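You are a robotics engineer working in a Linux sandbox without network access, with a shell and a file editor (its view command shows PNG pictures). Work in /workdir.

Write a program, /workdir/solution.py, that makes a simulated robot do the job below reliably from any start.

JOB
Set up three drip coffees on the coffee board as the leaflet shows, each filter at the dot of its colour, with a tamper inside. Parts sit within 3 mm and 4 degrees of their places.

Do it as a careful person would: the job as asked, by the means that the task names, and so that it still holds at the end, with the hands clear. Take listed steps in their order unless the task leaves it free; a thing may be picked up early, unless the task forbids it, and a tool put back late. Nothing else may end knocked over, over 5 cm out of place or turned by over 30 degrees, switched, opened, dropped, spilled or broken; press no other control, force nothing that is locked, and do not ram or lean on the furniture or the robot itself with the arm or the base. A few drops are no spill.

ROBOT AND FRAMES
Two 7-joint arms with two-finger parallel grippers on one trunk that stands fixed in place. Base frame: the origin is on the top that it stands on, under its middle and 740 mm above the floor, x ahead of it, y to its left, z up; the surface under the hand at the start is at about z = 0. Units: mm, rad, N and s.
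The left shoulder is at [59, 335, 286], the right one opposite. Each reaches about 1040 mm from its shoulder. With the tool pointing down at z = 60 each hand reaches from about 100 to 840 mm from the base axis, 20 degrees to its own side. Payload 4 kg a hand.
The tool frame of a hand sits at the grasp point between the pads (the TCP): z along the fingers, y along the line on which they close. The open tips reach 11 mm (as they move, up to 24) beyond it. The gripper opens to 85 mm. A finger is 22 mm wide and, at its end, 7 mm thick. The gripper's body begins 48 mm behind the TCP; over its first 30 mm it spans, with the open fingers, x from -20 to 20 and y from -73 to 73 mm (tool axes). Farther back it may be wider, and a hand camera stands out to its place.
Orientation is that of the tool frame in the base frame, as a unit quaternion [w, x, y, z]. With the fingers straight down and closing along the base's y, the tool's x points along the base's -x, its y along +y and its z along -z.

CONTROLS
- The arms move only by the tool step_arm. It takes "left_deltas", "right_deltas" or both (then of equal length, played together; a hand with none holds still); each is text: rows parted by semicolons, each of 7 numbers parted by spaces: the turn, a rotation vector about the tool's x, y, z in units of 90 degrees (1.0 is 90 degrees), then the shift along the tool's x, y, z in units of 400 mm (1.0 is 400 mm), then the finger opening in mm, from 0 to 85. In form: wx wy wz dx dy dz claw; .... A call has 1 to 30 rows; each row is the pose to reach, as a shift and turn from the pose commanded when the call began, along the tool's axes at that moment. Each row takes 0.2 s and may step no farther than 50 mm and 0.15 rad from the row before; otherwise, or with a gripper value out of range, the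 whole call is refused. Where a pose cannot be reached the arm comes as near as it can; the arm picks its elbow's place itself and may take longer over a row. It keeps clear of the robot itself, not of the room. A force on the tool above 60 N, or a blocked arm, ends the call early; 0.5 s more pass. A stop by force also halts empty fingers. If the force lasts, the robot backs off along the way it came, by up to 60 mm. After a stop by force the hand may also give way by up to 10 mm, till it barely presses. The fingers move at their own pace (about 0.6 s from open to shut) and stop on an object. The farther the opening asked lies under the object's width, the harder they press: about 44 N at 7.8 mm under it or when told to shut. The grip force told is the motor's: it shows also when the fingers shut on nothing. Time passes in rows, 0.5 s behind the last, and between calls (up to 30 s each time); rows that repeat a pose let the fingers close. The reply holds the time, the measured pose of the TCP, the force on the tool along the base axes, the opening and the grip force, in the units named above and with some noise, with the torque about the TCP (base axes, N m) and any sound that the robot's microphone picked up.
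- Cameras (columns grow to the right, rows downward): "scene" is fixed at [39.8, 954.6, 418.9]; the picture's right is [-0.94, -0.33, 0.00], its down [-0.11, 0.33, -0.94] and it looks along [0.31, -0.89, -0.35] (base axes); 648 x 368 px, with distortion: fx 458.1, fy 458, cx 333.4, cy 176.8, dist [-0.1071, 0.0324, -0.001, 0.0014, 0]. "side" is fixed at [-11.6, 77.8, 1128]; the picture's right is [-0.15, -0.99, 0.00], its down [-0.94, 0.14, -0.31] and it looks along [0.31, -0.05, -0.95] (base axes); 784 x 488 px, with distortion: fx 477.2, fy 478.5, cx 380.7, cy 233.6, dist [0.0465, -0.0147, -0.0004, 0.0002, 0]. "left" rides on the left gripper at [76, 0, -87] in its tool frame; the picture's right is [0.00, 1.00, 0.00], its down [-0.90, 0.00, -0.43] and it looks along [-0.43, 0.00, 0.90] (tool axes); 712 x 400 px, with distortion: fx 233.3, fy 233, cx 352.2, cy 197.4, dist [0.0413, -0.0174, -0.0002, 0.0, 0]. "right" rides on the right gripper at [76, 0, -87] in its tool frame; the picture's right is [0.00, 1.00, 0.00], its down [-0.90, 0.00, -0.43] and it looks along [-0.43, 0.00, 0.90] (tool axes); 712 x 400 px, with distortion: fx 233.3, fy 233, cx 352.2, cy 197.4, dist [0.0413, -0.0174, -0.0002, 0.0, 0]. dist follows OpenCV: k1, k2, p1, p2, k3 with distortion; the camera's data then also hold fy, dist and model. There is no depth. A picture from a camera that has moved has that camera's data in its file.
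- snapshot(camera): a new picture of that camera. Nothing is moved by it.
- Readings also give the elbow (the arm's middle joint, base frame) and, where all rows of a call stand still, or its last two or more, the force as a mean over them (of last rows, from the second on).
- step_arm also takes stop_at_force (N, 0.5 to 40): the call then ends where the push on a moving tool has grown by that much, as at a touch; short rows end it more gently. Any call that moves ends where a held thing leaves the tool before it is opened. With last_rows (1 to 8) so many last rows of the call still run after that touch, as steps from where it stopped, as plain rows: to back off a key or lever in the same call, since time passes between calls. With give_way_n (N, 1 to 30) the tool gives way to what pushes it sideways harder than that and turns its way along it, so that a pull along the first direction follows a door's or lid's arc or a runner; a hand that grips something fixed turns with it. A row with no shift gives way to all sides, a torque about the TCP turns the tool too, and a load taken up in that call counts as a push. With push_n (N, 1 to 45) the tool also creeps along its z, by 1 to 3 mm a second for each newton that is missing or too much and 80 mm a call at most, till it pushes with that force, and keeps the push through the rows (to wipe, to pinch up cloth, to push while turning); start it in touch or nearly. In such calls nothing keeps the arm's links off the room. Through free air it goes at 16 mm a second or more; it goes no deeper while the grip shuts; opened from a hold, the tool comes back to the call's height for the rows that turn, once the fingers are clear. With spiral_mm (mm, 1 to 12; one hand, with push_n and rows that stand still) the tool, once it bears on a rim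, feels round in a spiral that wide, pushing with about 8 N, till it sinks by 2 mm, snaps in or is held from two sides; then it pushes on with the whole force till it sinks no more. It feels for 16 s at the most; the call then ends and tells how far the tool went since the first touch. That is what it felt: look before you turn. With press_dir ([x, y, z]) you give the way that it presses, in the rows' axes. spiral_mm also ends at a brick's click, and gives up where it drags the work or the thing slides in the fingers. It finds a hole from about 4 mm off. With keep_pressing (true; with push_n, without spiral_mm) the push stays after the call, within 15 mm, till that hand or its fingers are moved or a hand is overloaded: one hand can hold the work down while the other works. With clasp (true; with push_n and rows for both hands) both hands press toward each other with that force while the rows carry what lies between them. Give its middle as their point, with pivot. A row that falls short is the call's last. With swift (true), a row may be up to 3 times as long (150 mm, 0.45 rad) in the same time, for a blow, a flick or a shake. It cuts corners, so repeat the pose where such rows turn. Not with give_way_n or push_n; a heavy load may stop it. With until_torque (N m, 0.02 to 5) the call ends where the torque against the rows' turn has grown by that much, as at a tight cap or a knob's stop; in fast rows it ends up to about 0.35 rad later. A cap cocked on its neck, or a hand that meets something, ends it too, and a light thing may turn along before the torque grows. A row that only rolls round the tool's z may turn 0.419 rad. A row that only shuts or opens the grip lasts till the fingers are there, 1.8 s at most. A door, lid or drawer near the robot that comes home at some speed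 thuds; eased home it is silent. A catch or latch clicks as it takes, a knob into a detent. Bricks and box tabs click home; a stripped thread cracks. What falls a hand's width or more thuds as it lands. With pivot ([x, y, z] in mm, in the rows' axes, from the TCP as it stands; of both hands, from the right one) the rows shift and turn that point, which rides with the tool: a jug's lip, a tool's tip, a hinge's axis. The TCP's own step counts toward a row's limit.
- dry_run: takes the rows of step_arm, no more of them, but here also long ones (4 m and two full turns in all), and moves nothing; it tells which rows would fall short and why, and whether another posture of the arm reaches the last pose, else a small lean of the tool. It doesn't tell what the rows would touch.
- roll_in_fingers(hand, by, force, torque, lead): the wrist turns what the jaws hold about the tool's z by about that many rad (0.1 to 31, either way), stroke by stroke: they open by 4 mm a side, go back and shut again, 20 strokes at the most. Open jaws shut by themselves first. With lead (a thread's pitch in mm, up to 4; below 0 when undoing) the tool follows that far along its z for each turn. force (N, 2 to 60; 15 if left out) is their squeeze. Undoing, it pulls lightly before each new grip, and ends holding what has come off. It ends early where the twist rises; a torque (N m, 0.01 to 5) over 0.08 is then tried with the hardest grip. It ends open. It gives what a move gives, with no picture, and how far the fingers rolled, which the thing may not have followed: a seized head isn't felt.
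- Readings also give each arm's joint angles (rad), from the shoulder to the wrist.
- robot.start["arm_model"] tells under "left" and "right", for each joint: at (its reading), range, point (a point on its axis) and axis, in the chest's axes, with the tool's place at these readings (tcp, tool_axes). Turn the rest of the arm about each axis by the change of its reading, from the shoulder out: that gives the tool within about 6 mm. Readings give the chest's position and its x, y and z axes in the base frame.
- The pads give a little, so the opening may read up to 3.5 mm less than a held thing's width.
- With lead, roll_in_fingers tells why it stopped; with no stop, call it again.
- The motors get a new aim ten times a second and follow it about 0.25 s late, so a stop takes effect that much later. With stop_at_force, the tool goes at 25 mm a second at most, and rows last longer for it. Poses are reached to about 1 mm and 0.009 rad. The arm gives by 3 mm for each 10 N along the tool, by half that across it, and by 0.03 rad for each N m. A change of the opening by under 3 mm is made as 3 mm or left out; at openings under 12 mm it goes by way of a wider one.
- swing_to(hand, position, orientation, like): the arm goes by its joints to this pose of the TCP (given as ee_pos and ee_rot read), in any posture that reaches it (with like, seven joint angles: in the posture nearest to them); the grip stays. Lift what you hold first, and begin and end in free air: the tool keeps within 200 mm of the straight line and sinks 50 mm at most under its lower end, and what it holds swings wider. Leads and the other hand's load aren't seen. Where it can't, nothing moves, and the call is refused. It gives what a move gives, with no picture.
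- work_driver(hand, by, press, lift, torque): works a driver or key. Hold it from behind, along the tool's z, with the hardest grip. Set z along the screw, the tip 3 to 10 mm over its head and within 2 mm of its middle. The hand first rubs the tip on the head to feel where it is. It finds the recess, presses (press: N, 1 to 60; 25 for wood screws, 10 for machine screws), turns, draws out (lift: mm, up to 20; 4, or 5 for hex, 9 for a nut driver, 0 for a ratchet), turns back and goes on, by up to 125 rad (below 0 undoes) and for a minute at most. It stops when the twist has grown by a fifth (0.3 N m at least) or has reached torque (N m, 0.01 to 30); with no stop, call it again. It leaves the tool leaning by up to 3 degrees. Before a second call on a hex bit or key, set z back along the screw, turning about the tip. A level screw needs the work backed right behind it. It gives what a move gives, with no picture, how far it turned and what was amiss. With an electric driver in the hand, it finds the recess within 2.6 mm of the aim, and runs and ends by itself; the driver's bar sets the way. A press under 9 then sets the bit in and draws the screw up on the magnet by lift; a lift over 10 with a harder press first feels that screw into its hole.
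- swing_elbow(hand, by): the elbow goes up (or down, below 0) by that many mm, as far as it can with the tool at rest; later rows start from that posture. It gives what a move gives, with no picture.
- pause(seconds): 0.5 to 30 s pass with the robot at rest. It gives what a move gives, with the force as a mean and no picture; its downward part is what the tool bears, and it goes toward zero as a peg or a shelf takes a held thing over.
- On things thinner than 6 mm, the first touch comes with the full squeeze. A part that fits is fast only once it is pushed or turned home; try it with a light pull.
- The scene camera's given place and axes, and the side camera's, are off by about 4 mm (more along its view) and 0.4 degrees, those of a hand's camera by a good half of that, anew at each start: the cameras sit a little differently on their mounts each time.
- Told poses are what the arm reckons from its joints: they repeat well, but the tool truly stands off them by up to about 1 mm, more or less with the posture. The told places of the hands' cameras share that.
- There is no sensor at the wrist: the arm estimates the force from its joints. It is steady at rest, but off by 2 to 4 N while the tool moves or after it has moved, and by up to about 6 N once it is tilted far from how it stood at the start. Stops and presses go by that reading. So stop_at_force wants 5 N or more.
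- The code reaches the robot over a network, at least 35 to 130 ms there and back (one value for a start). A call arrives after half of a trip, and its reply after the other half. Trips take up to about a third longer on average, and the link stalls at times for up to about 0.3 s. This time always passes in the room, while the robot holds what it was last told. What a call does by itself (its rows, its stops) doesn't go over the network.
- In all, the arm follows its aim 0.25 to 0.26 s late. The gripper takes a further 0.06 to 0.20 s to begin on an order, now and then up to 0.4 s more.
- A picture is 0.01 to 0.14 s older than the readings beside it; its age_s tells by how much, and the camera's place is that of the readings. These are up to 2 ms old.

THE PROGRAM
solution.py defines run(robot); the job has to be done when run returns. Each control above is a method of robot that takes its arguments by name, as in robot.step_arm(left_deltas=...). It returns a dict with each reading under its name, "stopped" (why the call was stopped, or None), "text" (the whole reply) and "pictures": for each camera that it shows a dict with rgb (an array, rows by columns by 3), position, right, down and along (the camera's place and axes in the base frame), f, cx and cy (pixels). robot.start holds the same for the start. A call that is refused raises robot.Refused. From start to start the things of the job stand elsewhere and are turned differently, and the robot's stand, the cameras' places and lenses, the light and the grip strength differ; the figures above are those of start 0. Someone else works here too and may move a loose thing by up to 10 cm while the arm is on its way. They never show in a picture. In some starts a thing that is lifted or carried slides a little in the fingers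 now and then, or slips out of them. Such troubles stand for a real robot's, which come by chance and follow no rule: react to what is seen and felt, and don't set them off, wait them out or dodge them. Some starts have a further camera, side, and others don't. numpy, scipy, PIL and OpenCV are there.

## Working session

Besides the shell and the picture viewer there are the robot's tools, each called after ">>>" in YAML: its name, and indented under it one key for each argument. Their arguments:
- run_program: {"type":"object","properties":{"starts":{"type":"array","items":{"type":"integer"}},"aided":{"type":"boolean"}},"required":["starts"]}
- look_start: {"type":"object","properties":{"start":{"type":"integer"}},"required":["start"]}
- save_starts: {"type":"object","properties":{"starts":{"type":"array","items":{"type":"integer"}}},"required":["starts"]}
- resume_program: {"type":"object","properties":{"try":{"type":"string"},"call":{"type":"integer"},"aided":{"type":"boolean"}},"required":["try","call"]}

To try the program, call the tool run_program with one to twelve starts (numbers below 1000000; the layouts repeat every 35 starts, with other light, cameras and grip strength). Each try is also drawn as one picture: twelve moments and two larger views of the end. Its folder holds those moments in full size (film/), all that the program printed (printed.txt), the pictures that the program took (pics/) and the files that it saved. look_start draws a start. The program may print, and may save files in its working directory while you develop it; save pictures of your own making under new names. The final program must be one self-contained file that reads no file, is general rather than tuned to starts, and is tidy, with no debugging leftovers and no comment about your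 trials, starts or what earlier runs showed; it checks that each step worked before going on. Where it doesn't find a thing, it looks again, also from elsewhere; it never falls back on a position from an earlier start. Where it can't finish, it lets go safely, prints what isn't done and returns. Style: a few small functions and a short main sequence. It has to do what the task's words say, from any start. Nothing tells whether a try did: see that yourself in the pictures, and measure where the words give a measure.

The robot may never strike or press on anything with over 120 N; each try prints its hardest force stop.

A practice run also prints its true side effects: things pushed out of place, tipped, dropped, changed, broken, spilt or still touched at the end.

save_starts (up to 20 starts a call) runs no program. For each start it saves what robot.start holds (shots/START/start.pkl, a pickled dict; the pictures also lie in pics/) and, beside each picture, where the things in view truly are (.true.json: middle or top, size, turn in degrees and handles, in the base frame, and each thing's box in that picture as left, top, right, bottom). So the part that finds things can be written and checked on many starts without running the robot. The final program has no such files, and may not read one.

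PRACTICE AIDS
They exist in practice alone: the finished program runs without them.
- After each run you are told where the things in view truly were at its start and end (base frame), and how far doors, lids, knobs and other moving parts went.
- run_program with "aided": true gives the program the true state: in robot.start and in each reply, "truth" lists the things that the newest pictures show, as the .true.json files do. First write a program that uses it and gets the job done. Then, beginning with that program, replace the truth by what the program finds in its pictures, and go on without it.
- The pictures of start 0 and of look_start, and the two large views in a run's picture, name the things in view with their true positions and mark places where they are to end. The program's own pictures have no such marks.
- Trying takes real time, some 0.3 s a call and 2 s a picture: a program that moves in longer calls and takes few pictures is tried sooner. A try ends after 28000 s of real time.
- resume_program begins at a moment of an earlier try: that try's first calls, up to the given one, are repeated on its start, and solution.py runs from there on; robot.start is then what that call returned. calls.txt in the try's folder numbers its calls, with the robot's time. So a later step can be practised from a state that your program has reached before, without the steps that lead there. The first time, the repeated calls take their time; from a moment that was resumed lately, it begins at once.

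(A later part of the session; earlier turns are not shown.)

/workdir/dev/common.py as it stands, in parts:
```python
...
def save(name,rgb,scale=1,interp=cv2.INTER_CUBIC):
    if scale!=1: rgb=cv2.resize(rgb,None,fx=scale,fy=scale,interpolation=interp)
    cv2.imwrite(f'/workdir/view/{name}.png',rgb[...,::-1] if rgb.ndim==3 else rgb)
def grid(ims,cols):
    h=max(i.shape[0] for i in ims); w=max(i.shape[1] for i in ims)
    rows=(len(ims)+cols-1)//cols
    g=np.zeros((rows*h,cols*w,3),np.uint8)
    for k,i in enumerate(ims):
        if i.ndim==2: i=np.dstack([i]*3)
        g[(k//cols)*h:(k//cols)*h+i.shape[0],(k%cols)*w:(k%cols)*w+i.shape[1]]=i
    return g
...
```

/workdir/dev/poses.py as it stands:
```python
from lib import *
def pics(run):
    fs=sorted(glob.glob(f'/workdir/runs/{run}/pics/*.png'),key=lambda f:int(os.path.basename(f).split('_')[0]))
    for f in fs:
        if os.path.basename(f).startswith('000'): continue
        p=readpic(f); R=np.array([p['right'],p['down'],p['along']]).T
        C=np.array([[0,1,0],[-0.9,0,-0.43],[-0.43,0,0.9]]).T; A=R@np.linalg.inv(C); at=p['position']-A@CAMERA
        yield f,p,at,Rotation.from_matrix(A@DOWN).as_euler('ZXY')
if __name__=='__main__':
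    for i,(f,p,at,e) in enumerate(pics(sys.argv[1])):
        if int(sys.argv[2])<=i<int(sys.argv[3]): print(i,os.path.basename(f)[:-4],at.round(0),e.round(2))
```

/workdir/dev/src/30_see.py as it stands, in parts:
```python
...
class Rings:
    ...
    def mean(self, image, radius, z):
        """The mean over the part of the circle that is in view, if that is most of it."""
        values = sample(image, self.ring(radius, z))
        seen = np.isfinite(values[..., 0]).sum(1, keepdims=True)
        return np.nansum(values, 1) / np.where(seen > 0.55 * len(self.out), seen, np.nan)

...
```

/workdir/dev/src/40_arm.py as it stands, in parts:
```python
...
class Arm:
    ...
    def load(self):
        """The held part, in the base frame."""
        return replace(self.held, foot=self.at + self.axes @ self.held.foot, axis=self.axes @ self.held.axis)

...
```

```bash
cd /workdir/dev; export OMP_NUM_THREADS=1 OPENBLAS_NUM_THREADS=1; cat lib.py; cat build.sh; python poses.py 034_start1032 125 200; python poses.py 034_start1035 110 200 | tail -40
```

```text
import glob, os, sys
from common import *
_src=''.join(open(f'/workdir/dev/src/{n}').read() for n in ['10_head.py','20_shot.py','30_see.py','40_arm.py','50_room.py','60_plan.py'] if os.path.exists(f'/workdir/dev/src/{n}'))
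import linecache; linecache.cache['SRC']=(len(_src),None,_src.splitlines(True),'SRC')
def note(*a): pass
exec(compile(_src,'SRC','exec'))
NAMES = {'small coffee glass': 'glass', 'drip plate': 'plate', 'filter cup': 'cup', 'coffee tamper': 'tamper', 'filter lid': 'lid'}
def true_parts(truth):
    out = []
    for t in truth:
        for n, k in NAMES.items():
            if t['name'].endswith(n):
                c = t['name'].split()[0]
                p = Part(k, c if c in COLOURS else None, np.array(t['centre']) - UP * KINDS[k].height / 2); p.tilt = t['tilt']
                if abs(p.foot[2]) < 1: p.foot[2] = 0
                out.append(p)
        if t['name'].startswith('coffee tin'):
            p=Part('tin', None, np.array(t['centre']) * [1, 1, 0]); p.tilt=0; out.append(p)
    return out
def true_board(L):
    b=[t for l in L for t in l['truth'] if t['name']=='coffee board'][0]
    return Board(np.array(b['centre'])*LEVEL, np.radians(b['yaw'] + 90), COLOURS)
def shot_of(l,mount=None):
    import types; return Shot(readpic(l['file']),types.SimpleNamespace(at=np.array(l['at']),axes=np.array(l['axes']),width=l['width'],mount=np.zeros(6) if mount is None else mount))
def show(shot):
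    return np.uint8(np.clip(np.nan_to_num(shot.rgb*200,nan=0)+np.isnan(shot.rgb)*[120,0,120],0,255))
#!/bin/bash
# build.sh [final | drop KINDS]
cd /workdir/dev/src
if [ "$1" = final ]; then cat 10_* 20_* 30_* 40_* 50_* 60_* 70_* | grep -v '# DEV$' > /workdir/solution.py
else cat 05_* 10_* 20_* 30_* 40_* 50_* 60_* 70_* > /workdir/solution.py; fi
if [ "$1" = drop ]; then cat 90_drop.py >> /workdir/solution.py; echo "DROP_KINDS = '$2'.split()" >> /workdir/solution.py; fi
python3 -m py_compile /workdir/solution.py && wc -l /workdir/solution.py; python3 -m pyflakes /workdir/solution.py 2>/dev/null | head
125 424_left [361. 440. 320.] [0.7  0.   0.24]
126 429_left [539. 379. 321.] [0.45 0.   0.  ]
127 431_left [483. 100. 320.] [-0.15  0.   -0.  ]
128 433_left [342. 177. 320.] [-0.15  0.    0.23]
129 435_left [147.  22. 321.] [-0.95  0.    0.24]
130 439_right [ 145. -639.  320.] [-1.65  0.    0.24]
131 441_right [ 426. -640.  320.] [-1.05 -0.    0.  ]
132 443_right [ 360. -441.  320.] [-0.7   0.    0.24]
133 446_right [ 538. -378.  320.] [-0.45  0.    0.  ]
134 448_right [481. -99. 319.] [ 0.15 -0.    0.  ]
135 450_right [ 341. -177.  319.] [0.15 0.   0.24]
136 452_right [145. -22. 320.] [0.95 0.   0.23]
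137 456_left [146. 639. 321.] [-3.08  0.   -0.08]
138 458_left [428. 639. 319.] [ 2.6  0.  -0. ]
139 460_left [361. 440. 320.] [ 2.25 -0.   -0.08]
140 462_left [539. 379. 320.] [ 2. -0.  0.]
141 464_left [482. 101. 319.] [ 1.4 -0.  -0. ]
142 466_left [341. 178. 321.] [ 1.4   0.   -0.08]
143 469_left [147.  23. 321.] [ 0.6   0.   -0.08]
144 473_right [ 145. -639.  320.] [ 3.09  0.   -0.08]
145 475_right [ 427. -640.  319.] [-2.6 -0.   0. ]
146 477_right [ 359. -441.  319.] [-2.25 -0.   -0.08]
147 479_right [ 537. -379.  320.] [-2. -0. -0.]
148 481_right [ 480. -101.  321.] [-1.4   0.01  0.  ]
149 483_right [ 340. -178.  320.] [-1.4  -0.   -0.08]
150 485_right [145. -24. 321.] [-0.59 -0.   -0.08]
151 487_right [ 630. -228.  199.] [-0.87 -0.    0.  ]
152 489_right [ 630. -227.   64.] [-0.87 -0.    0.  ]
153 494_right [ 630. -228.   40.] [-0.87  0.    0.  ]
154 497_right [400. 128. 213.] [ 0.46 -0.    0.  ]
155 499_right [344. 100. 210.] [ 0.46 -0.    0.01]
156 506_right [369.  99. 228.] [ 0.01 -0.    0.  ]
157 508_right [201. 132. 221.] [ 0.75 -0.   -0.  ]
158 510_right [198. 130.  64.] [ 0.75  0.   -0.  ]
159 514_right [199. 130.  40.] [ 0.75 -0.    0.01]
160 517_right [400.  10. 235.] [0.33 0.   0.01]
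161 519_right [344.  -9. 210.] [0.33 0.   0.01]
162 527_right [371.  -9. 228.] [ 0. -0.  0.]
110 399_right [344. 101. 210.] [ 0.47 -0.    0.  ]
111 406_right [371. 101. 227.] [0. 0. 0.]
112 410_left [500.  44. 222.] [-0.05  0.   -0.  ]
113 413_left [499.  44.  64.] [-0.05  0.    0.01]
114 417_left [500.  44.  40.] [-0.05 -0.   -0.  ]
115 420_left [400. -27. 236.] [-0.35  0.   -0.  ]
116 422_left [343.  -9. 210.] [-0.35 -0.    0.  ]
117 429_left [371.  -8. 228.] [ 0.  0. -0.]
118 433_right [347.  -7. 221.] [0.32 0.   0.  ]
119 435_right [346.  -5. 213.] [0.32 0.   0.  ]
120 440_right [346.  -5. 190.] [ 0.32  0.   -0.  ]
121 443_right [399.  11. 235.] [ 0.32 -0.    0.  ]
122 445_right [346.  -5. 210.] [ 0.32 -0.    0.  ]
123 452_right [371.  -6. 228.] [0.   0.   0.01]
```

```bash
cd /workdir/dev; export OMP_NUM_THREADS=1 OPENBLAS_NUM_THREADS=1; python poses.py 034_start1032 108 126; cat common.py | head -40; python - <<'E'
from poses import *
import types
tiles=[]
for i,(f,p,at,e) in enumerate(pics('034_start1032')):
    if i<112 or i>150: continue
    R=np.array([p['right'],p['down'],p['along']]).T
    d=(np.array([385,171,36.])-p['position'])@R
    if d[2]<10: continue
    u,v=p['cx']+p['f']*d[0]/d[2],p['cy']+p['fy']*d[1]/d[2]
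    if not(20<u<690 and 10<v<390) or d[2]>520: continue
    im=cv2.copyMakeBorder(p['rgb'],60,60,60,60,cv2.BORDER_CONSTANT)
    c=im[int(v):int(v)+120,int(u):int(u)+120]
    c=cv2.resize(c,(300,300),interpolation=cv2.INTER_CUBIC)
    cv2.putText(c,f'{i} {os.path.basename(f)[:-4]}',(4,16),0,0.55,(255,255,0),2)
    tiles.append(c)
while len(tiles)%5: tiles.append(tiles[0]*0)
save('c',np.vstack([np.hstack(tiles[k:k+5]) for k in range(0,len(tiles),5)]))
E
```

```text
108 374_right [ 330. -161.  199.] [0.04 0.   0.  ]
109 376_right [ 328. -159.   71.] [0.04 0.   0.  ]
110 380_right [ 329. -160.   48.] [ 0.04  0.   -0.  ]
111 383_right [401.  11. 222.] [ 0.33 -0.   -0.  ]
112 385_right [344.  -9. 217.] [ 0.33 -0.   -0.  ]
113 393_right [405.  -9. 203.] [0.   0.01 0.  ]
114 397_left [153. -10. 198.] [-0.35  0.    0.21]
115 399_left [126.  -1.  63.] [-0.35  0.    0.21]
116 403_left [121.   1.  41.] [-0.35 -0.    0.21]
117 408_left [405. 208. 204.] [0. 0. 0.]
118 410_left [407. 101. 204.] [-0. -0.  0.]
119 412_left [408.  -7. 204.] [ 0.  0. -0.]
120 414_left [454. 184. 321.] [-0.13  0.    0.  ]
121 416_left [380. 239. 320.] [1.97 0.   0.  ]
122 418_left [359. 158. 320.] [-2.49 -0.    0.01]
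123 420_left [145. 638. 320.] [1.65 0.   0.24]
124 422_left [429. 640. 320.] [1.05 0.   0.  ]
125 424_left [361. 440. 320.] [0.7  0.   0.24]
import pickle, json, glob, os, numpy as np, cv2
def load(s): return pickle.load(open(f'/workdir/shots/{s}/start.pkl','rb'))
def truth(s):
    out={}
    for f in glob.glob(f'/workdir/shots/{s}/pics/*.true.json'):
        for t in json.load(open(f))['things']:
            out[(t['name'],tuple(t['centre']))]=t
    return list(out.values())
def save(name,rgb,scale=1,interp=cv2.INTER_CUBIC):
    if scale!=1: rgb=cv2.resize(rgb,None,fx=scale,fy=scale,interpolation=interp)
    cv2.imwrite(f'/workdir/view/{name}.png',rgb[...,::-1] if rgb.ndim==3 else rgb)
def grid(ims,cols):
    h=max(i.shape[0] for i in ims); w=max(i.shape[1] for i in ims)
    rows=(len(ims)+cols-1)//cols
    g=np.zeros((rows*h,cols*w,3),np.uint8)
    for k,i in enumerate(ims):
        if i.ndim==2: i=np.dstack([i]*3)
        g[(k//cols)*h:(k//cols)*h+i.shape[0],(k%cols)*w:(k%cols)*w+i.shape[1]]=i
    return g
from scipy.spatial.transform import Rotation as Rot
def qmat(q): return Rot.from_quat([q[1], q[2], q[3], q[0]]).as_matrix()
def readpic(path):
    p=json.load(open(path[:-4]+'.json')); p={k:(np.array(v) if isinstance(v,list) else v) for k,v in p.items()}
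    p['rgb']=cv2.imread(path)[...,::-1].copy(); return p
def proj(p,X):
    R=np.array([p['right'],p['down'],p['along']]); c=(X-p['position'])@R.T
    x,y=c[...,0]/c[...,2],c[...,1]/c[...,2]; k1,k2,p1,p2,k3=p['dist']; r2=x*x+y*y; g=1+k1*r2+k2*r2*r2+k3*r2**3
    return np.stack([p['f']*(x*g+2*p1*x*y+p2*(r2+2*x*x))+p['cx'],p['fy']*(y*g+p1*(r2+2*y*y)+2*p2*x*y)+p['cy']],-1)
def rect(p,x0,x1,y0,y1,z,s):
    X,Y=np.meshgrid(np.arange(x1,x0,-s),np.arange(y1,y0,-s),indexing='ij')
    uv=proj(p,np.dstack([X,Y,np.full(X.shape,z)])).astype(np.float32)
    return cv2.remap(p['rgb'],uv[...,0],uv[...,1],cv2.INTER_CUBIC)
def ray(p,uv):
    K=np.array([[p['f'],0,p['cx']],[0,p['fy'],p['cy']],[0,0,1]])
    n=cv2.undistortPointsIter(np.array(uv,float).reshape(-1,1,2),K,np.array(p['dist'],float),None,None,(3,30,1e-9)).reshape(-1,2)
    d=np.c_[n,np.ones(len(n))]@np.array([p['right'],p['down'],p['along']]); return d/np.linalg.norm(d,axis=1,keepdims=True)
def tri(obs):
    A=np.zeros((3,3));b=np.zeros(3)
    for p,uv in obs:
        d=ray(p,uv)[0];M=np.eye(3)-np.outer(d,d);A+=M;b+=M@p['position']
```

View /workdir/view/c.png

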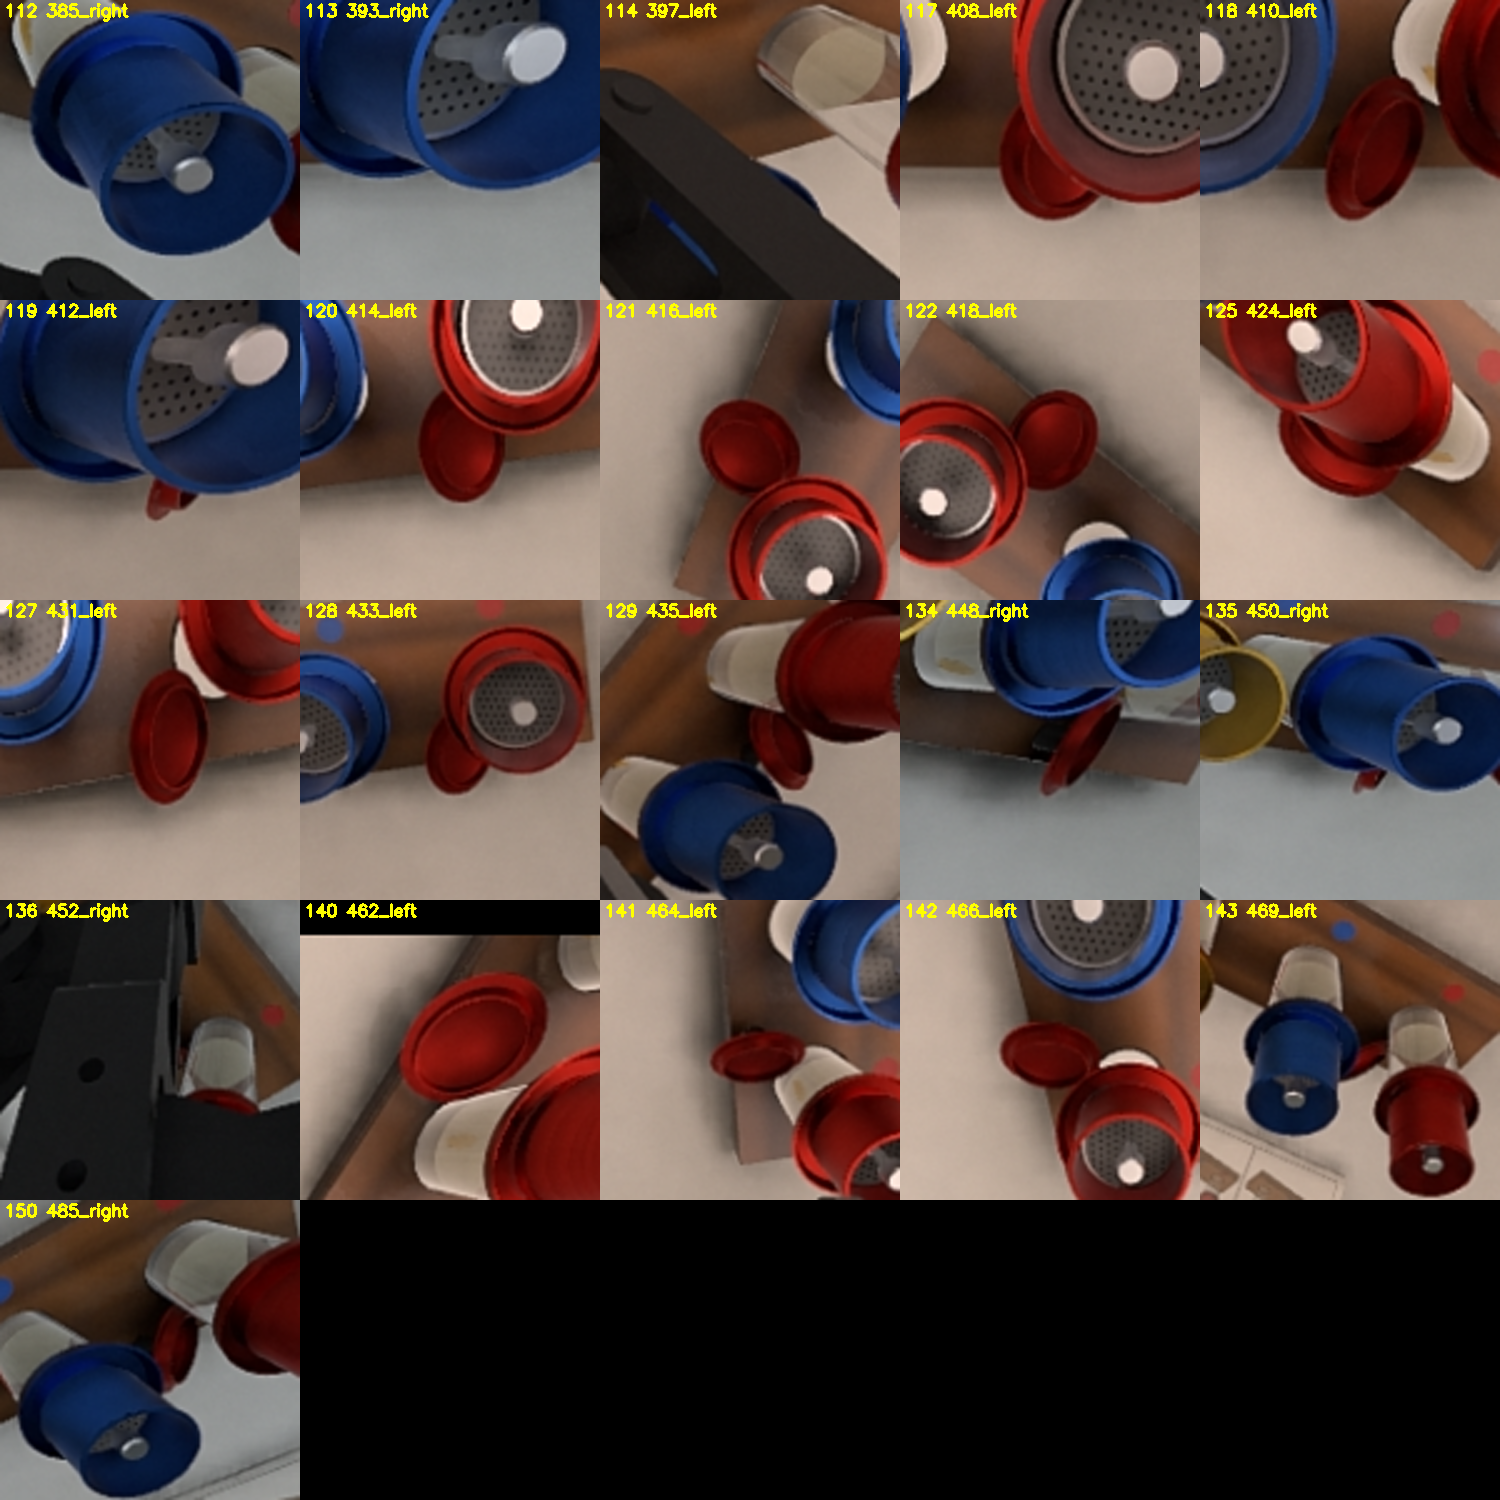

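```bash
cd /workdir/dev; export OMP_NUM_THREADS=1 OPENBLAS_NUM_THREADS=1; cat res.py; ls ../runs/031_start52 ../runs/034_start1035; cat src/05_dev.py; python - <<'E'
from poses import *
tiles=[]
for i,(f,p,at,e) in enumerate(pics('034_start1035')):
    if abs(e[0])<0.05 and 395<at[0]<415 and 195<at[2]<212:
        im=p['rgb'].copy(); cv2.putText(im,f'{i} {at.round(0)}',(4,20),0,0.7,(255,255,0),2); tiles.append(im)
print(len(tiles)); save('c',grid(tiles,2))
E
```

```text
"""res.py RUNPREFIX: the last true offsets of the stacks in the pictures of each run"""
import json,glob,sys,numpy as np
for d in sorted(glob.glob(f'/workdir/runs/{sys.argv[1]}*')):
    L=json.load(open(d+'/piclog.json')); b=[t for l in L for t in l['truth'] or [] if t['name']=='coffee board']
    if not b: continue
    print(d[14:], {tuple(t['centre']) for t in b}, {t['yaw'] for t in b})
../runs/031_start52:
calls.txt
events.jsonl
film
film.png
piclog.json
pics
printed.txt
solution.py

../runs/034_start1035:
calls.txt
film
film.png
pics
printed.txt
solution.py
import json as _json, time as _time, builtins as _b
_LOG = []; _S = dict(tag='look', info=None, truth=None, t=0, t0=_time.time(), j3=0)
_NAMES = {'glass': 'small coffee glass', 'plate': 'drip plate', 'cup': 'filter cup', 'tamper': 'coffee tamper', 'lid': 'filter lid', 'tin': 'coffee tin'}
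def _true(part, truth=None):
    import numpy as np
    ts = [t for t in truth or _S['truth'] or [] if _NAMES[part.kind] in t['name'] and (part.colour or '') in t['name']]
    if not ts: return None, None
    mid = (part.foot + part.top) / 2
    t = min(ts, key=lambda t: np.linalg.norm(np.array(t['centre']) - mid))
    return mid - t['centre'], t['tilt']
def _f(v, n=1):
    import numpy as np
    return 'None' if v is None else '[' + ' '.join(f'{x:.{n}f}' for x in np.atleast_1d(v)) + ']'
def note(what, *a):
    import numpy as np
    if what in ('vs', 'held', 'seated', 'over'):
        def enc(x):
            if isinstance(x, Part): return dict(kind=x.kind, colour=x.colour, foot=x.foot.tolist(), axis=x.axis.tolist(), score=float(x.score), lying=x.lying)
            if isinstance(x, Arm): return dict(hand=x.hand, at=x.at.tolist(), axes=x.axes.tolist(), yaw=x.pose.yaw, tilt=x.pose.tilt, q=x.joints.tolist(), aim=x.aim_at.tolist())
            return x.tolist() if isinstance(x, np.ndarray) else x
        open('events.jsonl', 'a').write(_json.dumps([what, len(_LOG) - 1, *map(enc, a)]) + '\n')
    if what in ('move', 'swing'):
        arm, pose, reply, reached = a; _S['t'] = reply['t']
        extra = [l[:120] for l in reply['text'].split('\n') if 'short' in l or 'heard' in l]
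        if abs(arm.joints[2]) > 1.3: print(f"  t{reply['t']} DRIFT {arm.hand} {_f(arm.joints, 2)}")
        if 'as much as was asked' in (reply['stopped'] or '') and not extra: pass
        elif reply['stopped'] or extra or not reached:
            print(f"  t{reply['t']} ODD {what} {arm.hand} {_f(pose.at)} yaw {pose.yaw:.2f} tilt {pose.tilt:.2f} err {_f(arm.at - pose.at)} w {arm.width} F {reply[arm.hand + '_force']} q {_f(arm.joints, 2)} {reply['stopped']} {extra}")
    elif what == 'tag':
        _S['tag'] = a[0]; p = a[1]; _S['info'] = dict(kind=p.kind, colour=p.colour, foot=p.foot.tolist(), axis=p.axis.tolist(), lying=p.lying)
    elif what == 'pic':
        arm, reply = a; _S['truth'] = reply.get('truth')
        _LOG.append(dict(tag=_S['tag'], hand=arm.hand, at=arm.at.tolist(), axes=arm.axes.tolist(), width=arm.width, truth=reply.get('truth'), info=_S['info'], mount=arm.mount.tolist(), t=_S['t']))
        _S['tag'] = 'look'; _S['info'] = None
        _json.dump(_LOG, open('piclog.json', 'w'))
    elif what in ('cand', 'dot'):
        pass
    elif what == 'fallen':
        p, shots, trace = a; e, tilt = _true(p)
        open('events.jsonl', 'a').write(_json.dumps(['fallen', len(_LOG) - 1, len(shots), p.kind, p.colour, trace.tolist()]) + '\n')
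        print(f"  fallen? {p} lying {p.lying} {_f(p.middle, 0)} head {np.degrees(p.heading):.0f} agree {_f([agreement([s], p) for s in shots], 2)} err {_f(e)} tilt {tilt}")
    elif what == 'dots seen':
        if not a[0]: print('  NO DOTS')
    elif what == 'dots':
        n, res, x, cal = a
        if cal or n == 0 or abs(x[:2]).max() > 1.2: print('  dots', n, 'rms', round(float(res[:2 * n].std()), 2) if n else '', _f(x[:2]), _f(np.degrees(x[2]), 2), (_f(x[3:6]), _f(np.degrees(x[6:]), 2)) if cal else '')
    elif what == 'shift':
        old, new = a
        if np.linalg.norm(old.foot - new.foot) > 8: print(f"  t{_S['t']} MOVED {old} {_f(old.foot, 0)} -> {_f(new.foot, 0)} score {new.score:.2f} err {_f(_true(new)[0])}")
    elif what == 'new':
        if _S.get('surveyed'): print(f"  t{_S['t']} NEW {a[0]} {_f(a[0].foot, 0)} {a[0].score:.2f} err {_f(_true(a[0])[0])}")
    elif what == 'surveyed':
        T = a[0]; _S['surveyed'] = True; truth = [t for l in _LOG for t in l['truth'] or []]
        print('board', _f(T.board.middle), round(np.degrees(T.board.yaw), 2), T.board.order, 'leaflet', _f(T.leaflet.front, 0), round(np.degrees(T.leaflet.yaw), 1), 'parts', len(T.loose), 't', _S['t'])
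        print('  ' + '; '.join(f"{p} {_f(p.foot[:2], 0)} {p.score:.2f}" + (f" e{np.linalg.norm(_true(p, truth)[0]):.0f}" if truth and _true(p, truth)[0] is not None else '') for p in T.loose))
    elif what == 'plan':
        part, best, cost = a
        if best is None and _S.get('noplan') is part: return
        _S['noplan'] = part
        print(f"t{_S['t']} plan {part} {_f(part.foot, 0)}", best and (best.arm.hand, _f(best.arm.polar(best.pose(part)), 2), best.hold), round(float(cost), 2))
    elif what == 'vs':
        tag, part, arm = a[:3]; e, tilt = _true(part); R = turn(UP, arm.pose.yaw)
        print(f"  {tag} {part} score {part.score:.2f} err {_f(None if e is None else e @ R)} tilt {tilt}" + (f" off {_f((part.foot - a[3])[:2])}" if len(a) > 3 else '') + (f" w {arm.width} in tool {_f(arm.axes.T @ (part.foot - arm.at))}" if tag == 'grip' else ''))
    elif what == 'held':
        load, seen, arm = a; R = turn(UP, arm.pose.yaw); e, tilt = _true(seen)
        d = (seen.foot - load.foot) @ R
        print(f"  held {'SLID' if np.linalg.norm(d) > 1.5 else ''} {_f(d)} lean {np.degrees((seen.axis - load.axis) @ R[:, 0]):.1f} score {seen.score:.2f} err {_f(None if e is None else e @ R)} tilt {tilt} tool tilt {arm.pose.tilt:.2f}")
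    elif what in ('seated', 'over'):
        print(f"  {what} {a[0]} {_f(a[0].foot - a[1])}")
    elif what == 'end':
        print('robot time', _S['t'], 'wall', round(_time.time() - _S['t0']), 'cpu', round(_time.process_time())); print(' ' * 2000 + '.')
    else:
        print(' ', what, *a)


3
```

View /workdir/view/c.png

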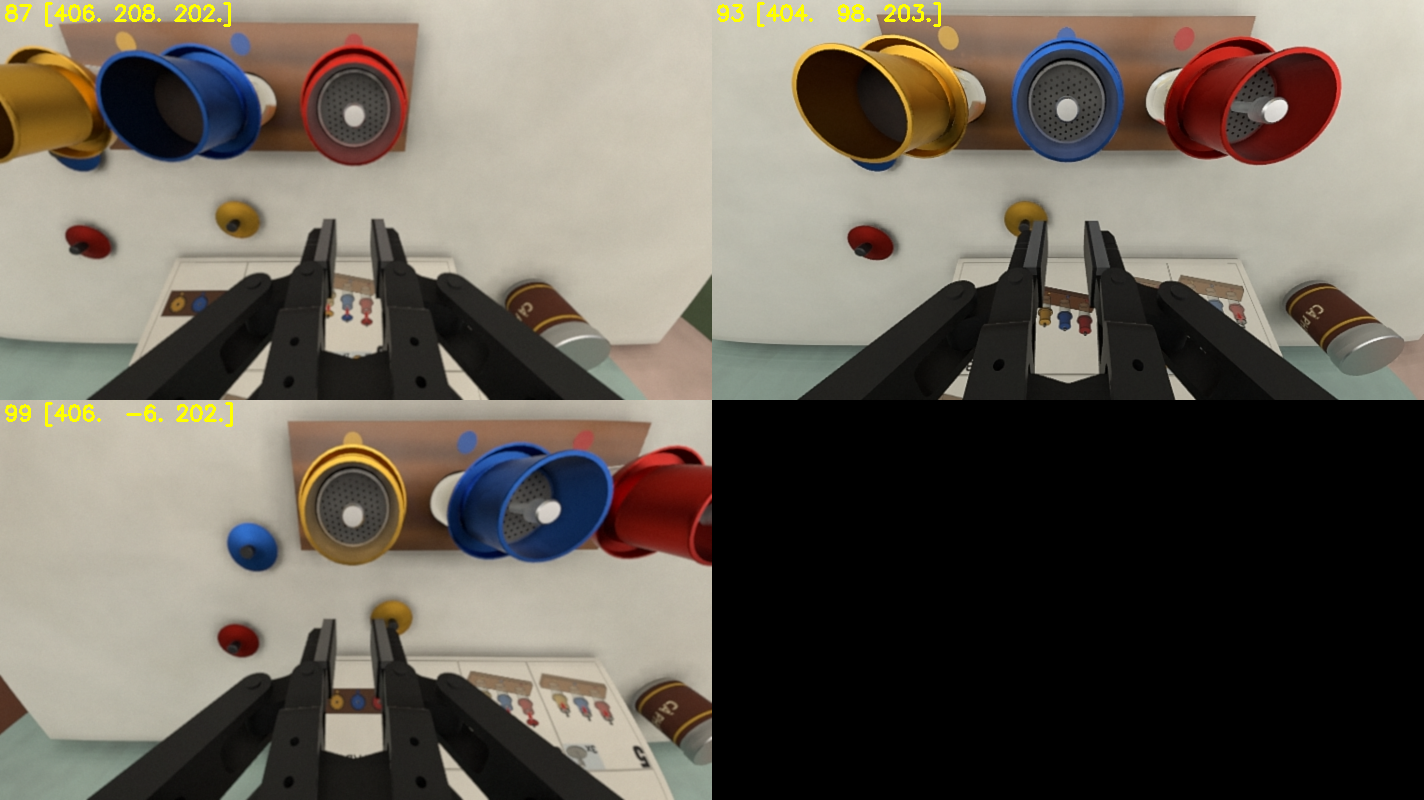

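```bash
cd /workdir/dev; export OMP_NUM_THREADS=1 OPENBLAS_NUM_THREADS=1; python - <<'E'
import json,glob,numpy as np
H={'glass':57,'plate':100,'cup':126,'tamper':136,'lid':164}
rows=[]
for d in sorted(glob.glob('/workdir/runs/03[01]*')+glob.glob('/workdir/runs/02[5-7]*')):
    try: L=json.load(open(d+'/piclog.json'))
    except Exception: continue
    b=[t for l in L for t in l['truth'] or [] if t['name']=='coffee board']
    if not b: continue
    B=np.array(b[-1]['centre'])
    last={}
    for l in L:
        for t in l['truth'] or []:
            for k,h in H.items():
                if k in t['name'] and 'tin' not in t['name'] and abs(t['centre'][2]-h)<2.5:
                    for j in (-1,0,1):
                        o=np.array(t['centre'][:2])-B[:2]-[6,108*j]
                        if np.hypot(*o)<8: last[k,j]=(o,t['tilt'])
    for (k,j),(o,tl) in last.items(): rows.append((d[14:],k,j,*o,tl))
print(len(rows), len({r[0] for r in rows}))
for k in H:
    a=np.array([r[3:] for r in rows if r[1]==k]); n=np.hypot(a[:,0],a[:,1])
    print(k,len(a),'mean',a[:,:2].mean(0).round(2),'sd',a[:,:2].std(0).round(2),'max',np.sort(n)[-5:].round(2),'tilt',a[:,2].max())
print(b[-1])
E
```

```text
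510 34
glass 102 mean [0.46 0.1 ] sd [0.55 0.57] max [1.41 1.41 1.41 1.41 2.  ] tilt 0.0
plate 102 mean [0.38 0.21] sd [0.85 0.78] max [2.24 2.24 2.24 2.24 2.24] tilt 0.0
cup 102 mean [0.38 0.19] sd [0.59 0.64] max [1.41 1.41 1.41 2.   2.  ] tilt 0.0
tamper 102 mean [0.47 0.25] sd [0.79 0.76] max [2.24 2.24 2.24 2.24 2.24] tilt 0.0
lid 102 mean [0.37 0.18] sd [0.67 0.65] max [2.24 2.24 2.24 2.24 2.24] tilt 0.0
{'name': 'coffee board', 'centre': [338.0, 0.0, 12.0], 'size': [336.0, 120.0, 24.0], 'yaw': -90.0, 'tilt': 0, 'foot_top_z': [0.0, 24.0]}
```

```bash
cd /workdir/runs; for f in */printed.txt; do d=${f%/printed.txt}; drop=$(grep -c DROP_KINDS $d/solution.py); grep -h "slipped out\|was not found\|out of reach\|^Not done" $f | sed "s/^/$d drop=$drop /"; done | awk '{r=substr($1,1,3); if (r>=12) print}' | grep -v "trying again" | cut -c1-150 | tail -50; echo; for k in glass plate cup tamper lid; do n=0; m=0; for f in */printed.txt; do d=${f%/printed.txt}; if grep -q DROP_KINDS $d/solution.py; then m=$((m+$(grep -c "$k slipped out" $f))); else n=$((n+$(grep -c "$k slipped out" $f))); fi; done; echo $k real $n forced $m; done; ls | wc -l; cat ../dev/src/90_drop.py
```

```text
glass real 7 forced 0
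plate real 4 forced 0
cup real 14 forced 0
tamper real 11 forced 0
lid real 3 forced 0
137


def _drop(job, arm, rng):
    """Lets the held part go while the hand moves sideways."""
    part, arm.held = arm.load, None
    side = rng.choice([-1, 1]); v = rng.uniform(30, 65); p = arm.pose; y = p.axes[:, 1] * side
    spin = turn(p.axes[:, 0], 0)
    arm.play(arm.line(p, p.moved(-y * v)))
    p = arm.pose; arm.claw = 85
    arm.play([p.moved(y * v), p.moved(y * 2 * v), p.moved(y * 2.6 * v), p.moved(y * 2.6 * v)], swift=True)
    arm.call('pause', seconds=2)
    return part


def run(robot):
    job = Job(robot); rng = np.random.default_rng(int(robot.start['left_ee_pos'][0] * 10))
    job.survey()
    for kind in DROP_KINDS:
        for colour in COLOURS:
            seat = job.table.board.seat(kind, colour)
            try:
                job.empty_hands()
                known = [p for p in job.table.loose if p.is_like(seat) and not p.lying]
                part = known[COLOURS.index(colour) % len(known)]
                arm = job.fetch(part, seat, 0.65)
                if not arm:
                    continue
                if rng.random() < 0.4:
                    way = job.planner.way(arm, job.planner.viewpoint(arm.held, seat, job.planner.best_setting(arm, arm.held, seat)[1]))
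                    arm.follow(way[:max(1, int(len(way) * rng.uniform(0.1, 0.7)))])
                part = _drop(job, arm, rng); job.last_seen = part.foot
                print('DROPPED', part, _f(part.foot, 0))
            except Trouble as trouble:
                print('before drop:', trouble); continue
            for attempt in range(5):
                try:
                    job.empty_hands()
                    job.find(seat)
                    if attempt == 0:
                        print('TRUTH', [(t['name'], t['centre'], t['tilt']) for t in _S['truth'] if t['tilt'] > 10 and any(k in t['name'] for k in STEPS)])
                    lying = [p for p in job.table.loose if p.is_like(seat) and p.lying]
                    if not lying:
                        print('UPRIGHT' if not job.table.lacks(seat) else 'LOST', seat, 'after', attempt); break
                    job.restage(lying[0], colour)
                except Missing as trouble:
                    print('MISSING', trouble, [(t['name'], t['centre'], t['tilt']) for l in _LOG[-30:] for t in l['truth'] if kind in t['name'] and (seat.colour or '') in t['name']][-1:]); break
                except Trouble as trouble:
                    print(trouble, '; again')
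                    if isinstance(trouble, Dropped):
                        job.last_seen = trouble.part.foot
    job.finish()
    note('end')
```

```bash
cd /workdir; for d in runs/03[234]_*; do cmp -s $d/solution.py solution.py || echo "differs $d"; done; ls -d runs/03[234]_* | wc -l; echo "slips: $(cat runs/03[234]_*/printed.txt | grep -c 'slipped out')"; echo "tries with slips: $(grep -l 'slipped out' runs/03[234]_*/printed.txt | wc -l)"; grep -v "^All three" runs/03[234]_*/printed.txt | sed 's#runs/##; s#/printed.txt##'; grep -nE "open\(|pickle|json|truth|note\(|DEV" solution.py; python3 -m py_compile solution.py && echo compiles
```

```text
35
slips: 19
tries with slips: 12
032_start1002:the blue cup is not where it was; trying again
032_start1006:the red cup slipped out of the fingers; trying again
032_start1007:the red cup slipped out of the fingers; trying again
032_start1010:the glass slipped out of the fingers; trying again
032_start1010:the red cup slipped out of the fingers; trying again
032_start1010:the red cup was not found
032_start1010:the gold lid slipped out of the fingers; trying again
032_start1010:Not done: cup at the red dot, tamper at the red dot, lid at the red dot
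032_start1012:the gold plate slipped out of the fingers; trying again
033_start1017:the tamper slipped out of the fingers; trying again
033_start1018:the gold cup slipped out of the fingers; trying again
033_start1020:the red cup is not where it was; trying again
033_start1023:the glass slipped out of the fingers; trying again
033_start1023:the right arm did not get where it was sent; trying again
033_start1023:the blue cup slipped out of the fingers; trying again
033_start1024:the blue cup is not where it was; trying again
033_start1025:the tamper slipped out of the fingers; trying again
034_start1013:the red cup slipped out of the fingers; trying again
034_start1013:the tamper slipped out of the fingers; trying again
034_start1013:the tamper slipped out of the fingers; trying again
034_start1028:the blue cup slipped out of the fingers; trying again
034_start1028:the blue cup slipped out of the fingers; trying again
034_start1031:the tamper slipped out of the fingers; trying again
034_start1032:the gold plate slipped out of the fingers; trying again
034_start1032:the red lid slipped out of the fingers; trying again
034_start1032:the red lid was not found
034_start1032:Not done: lid at the red dot
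compiles
```

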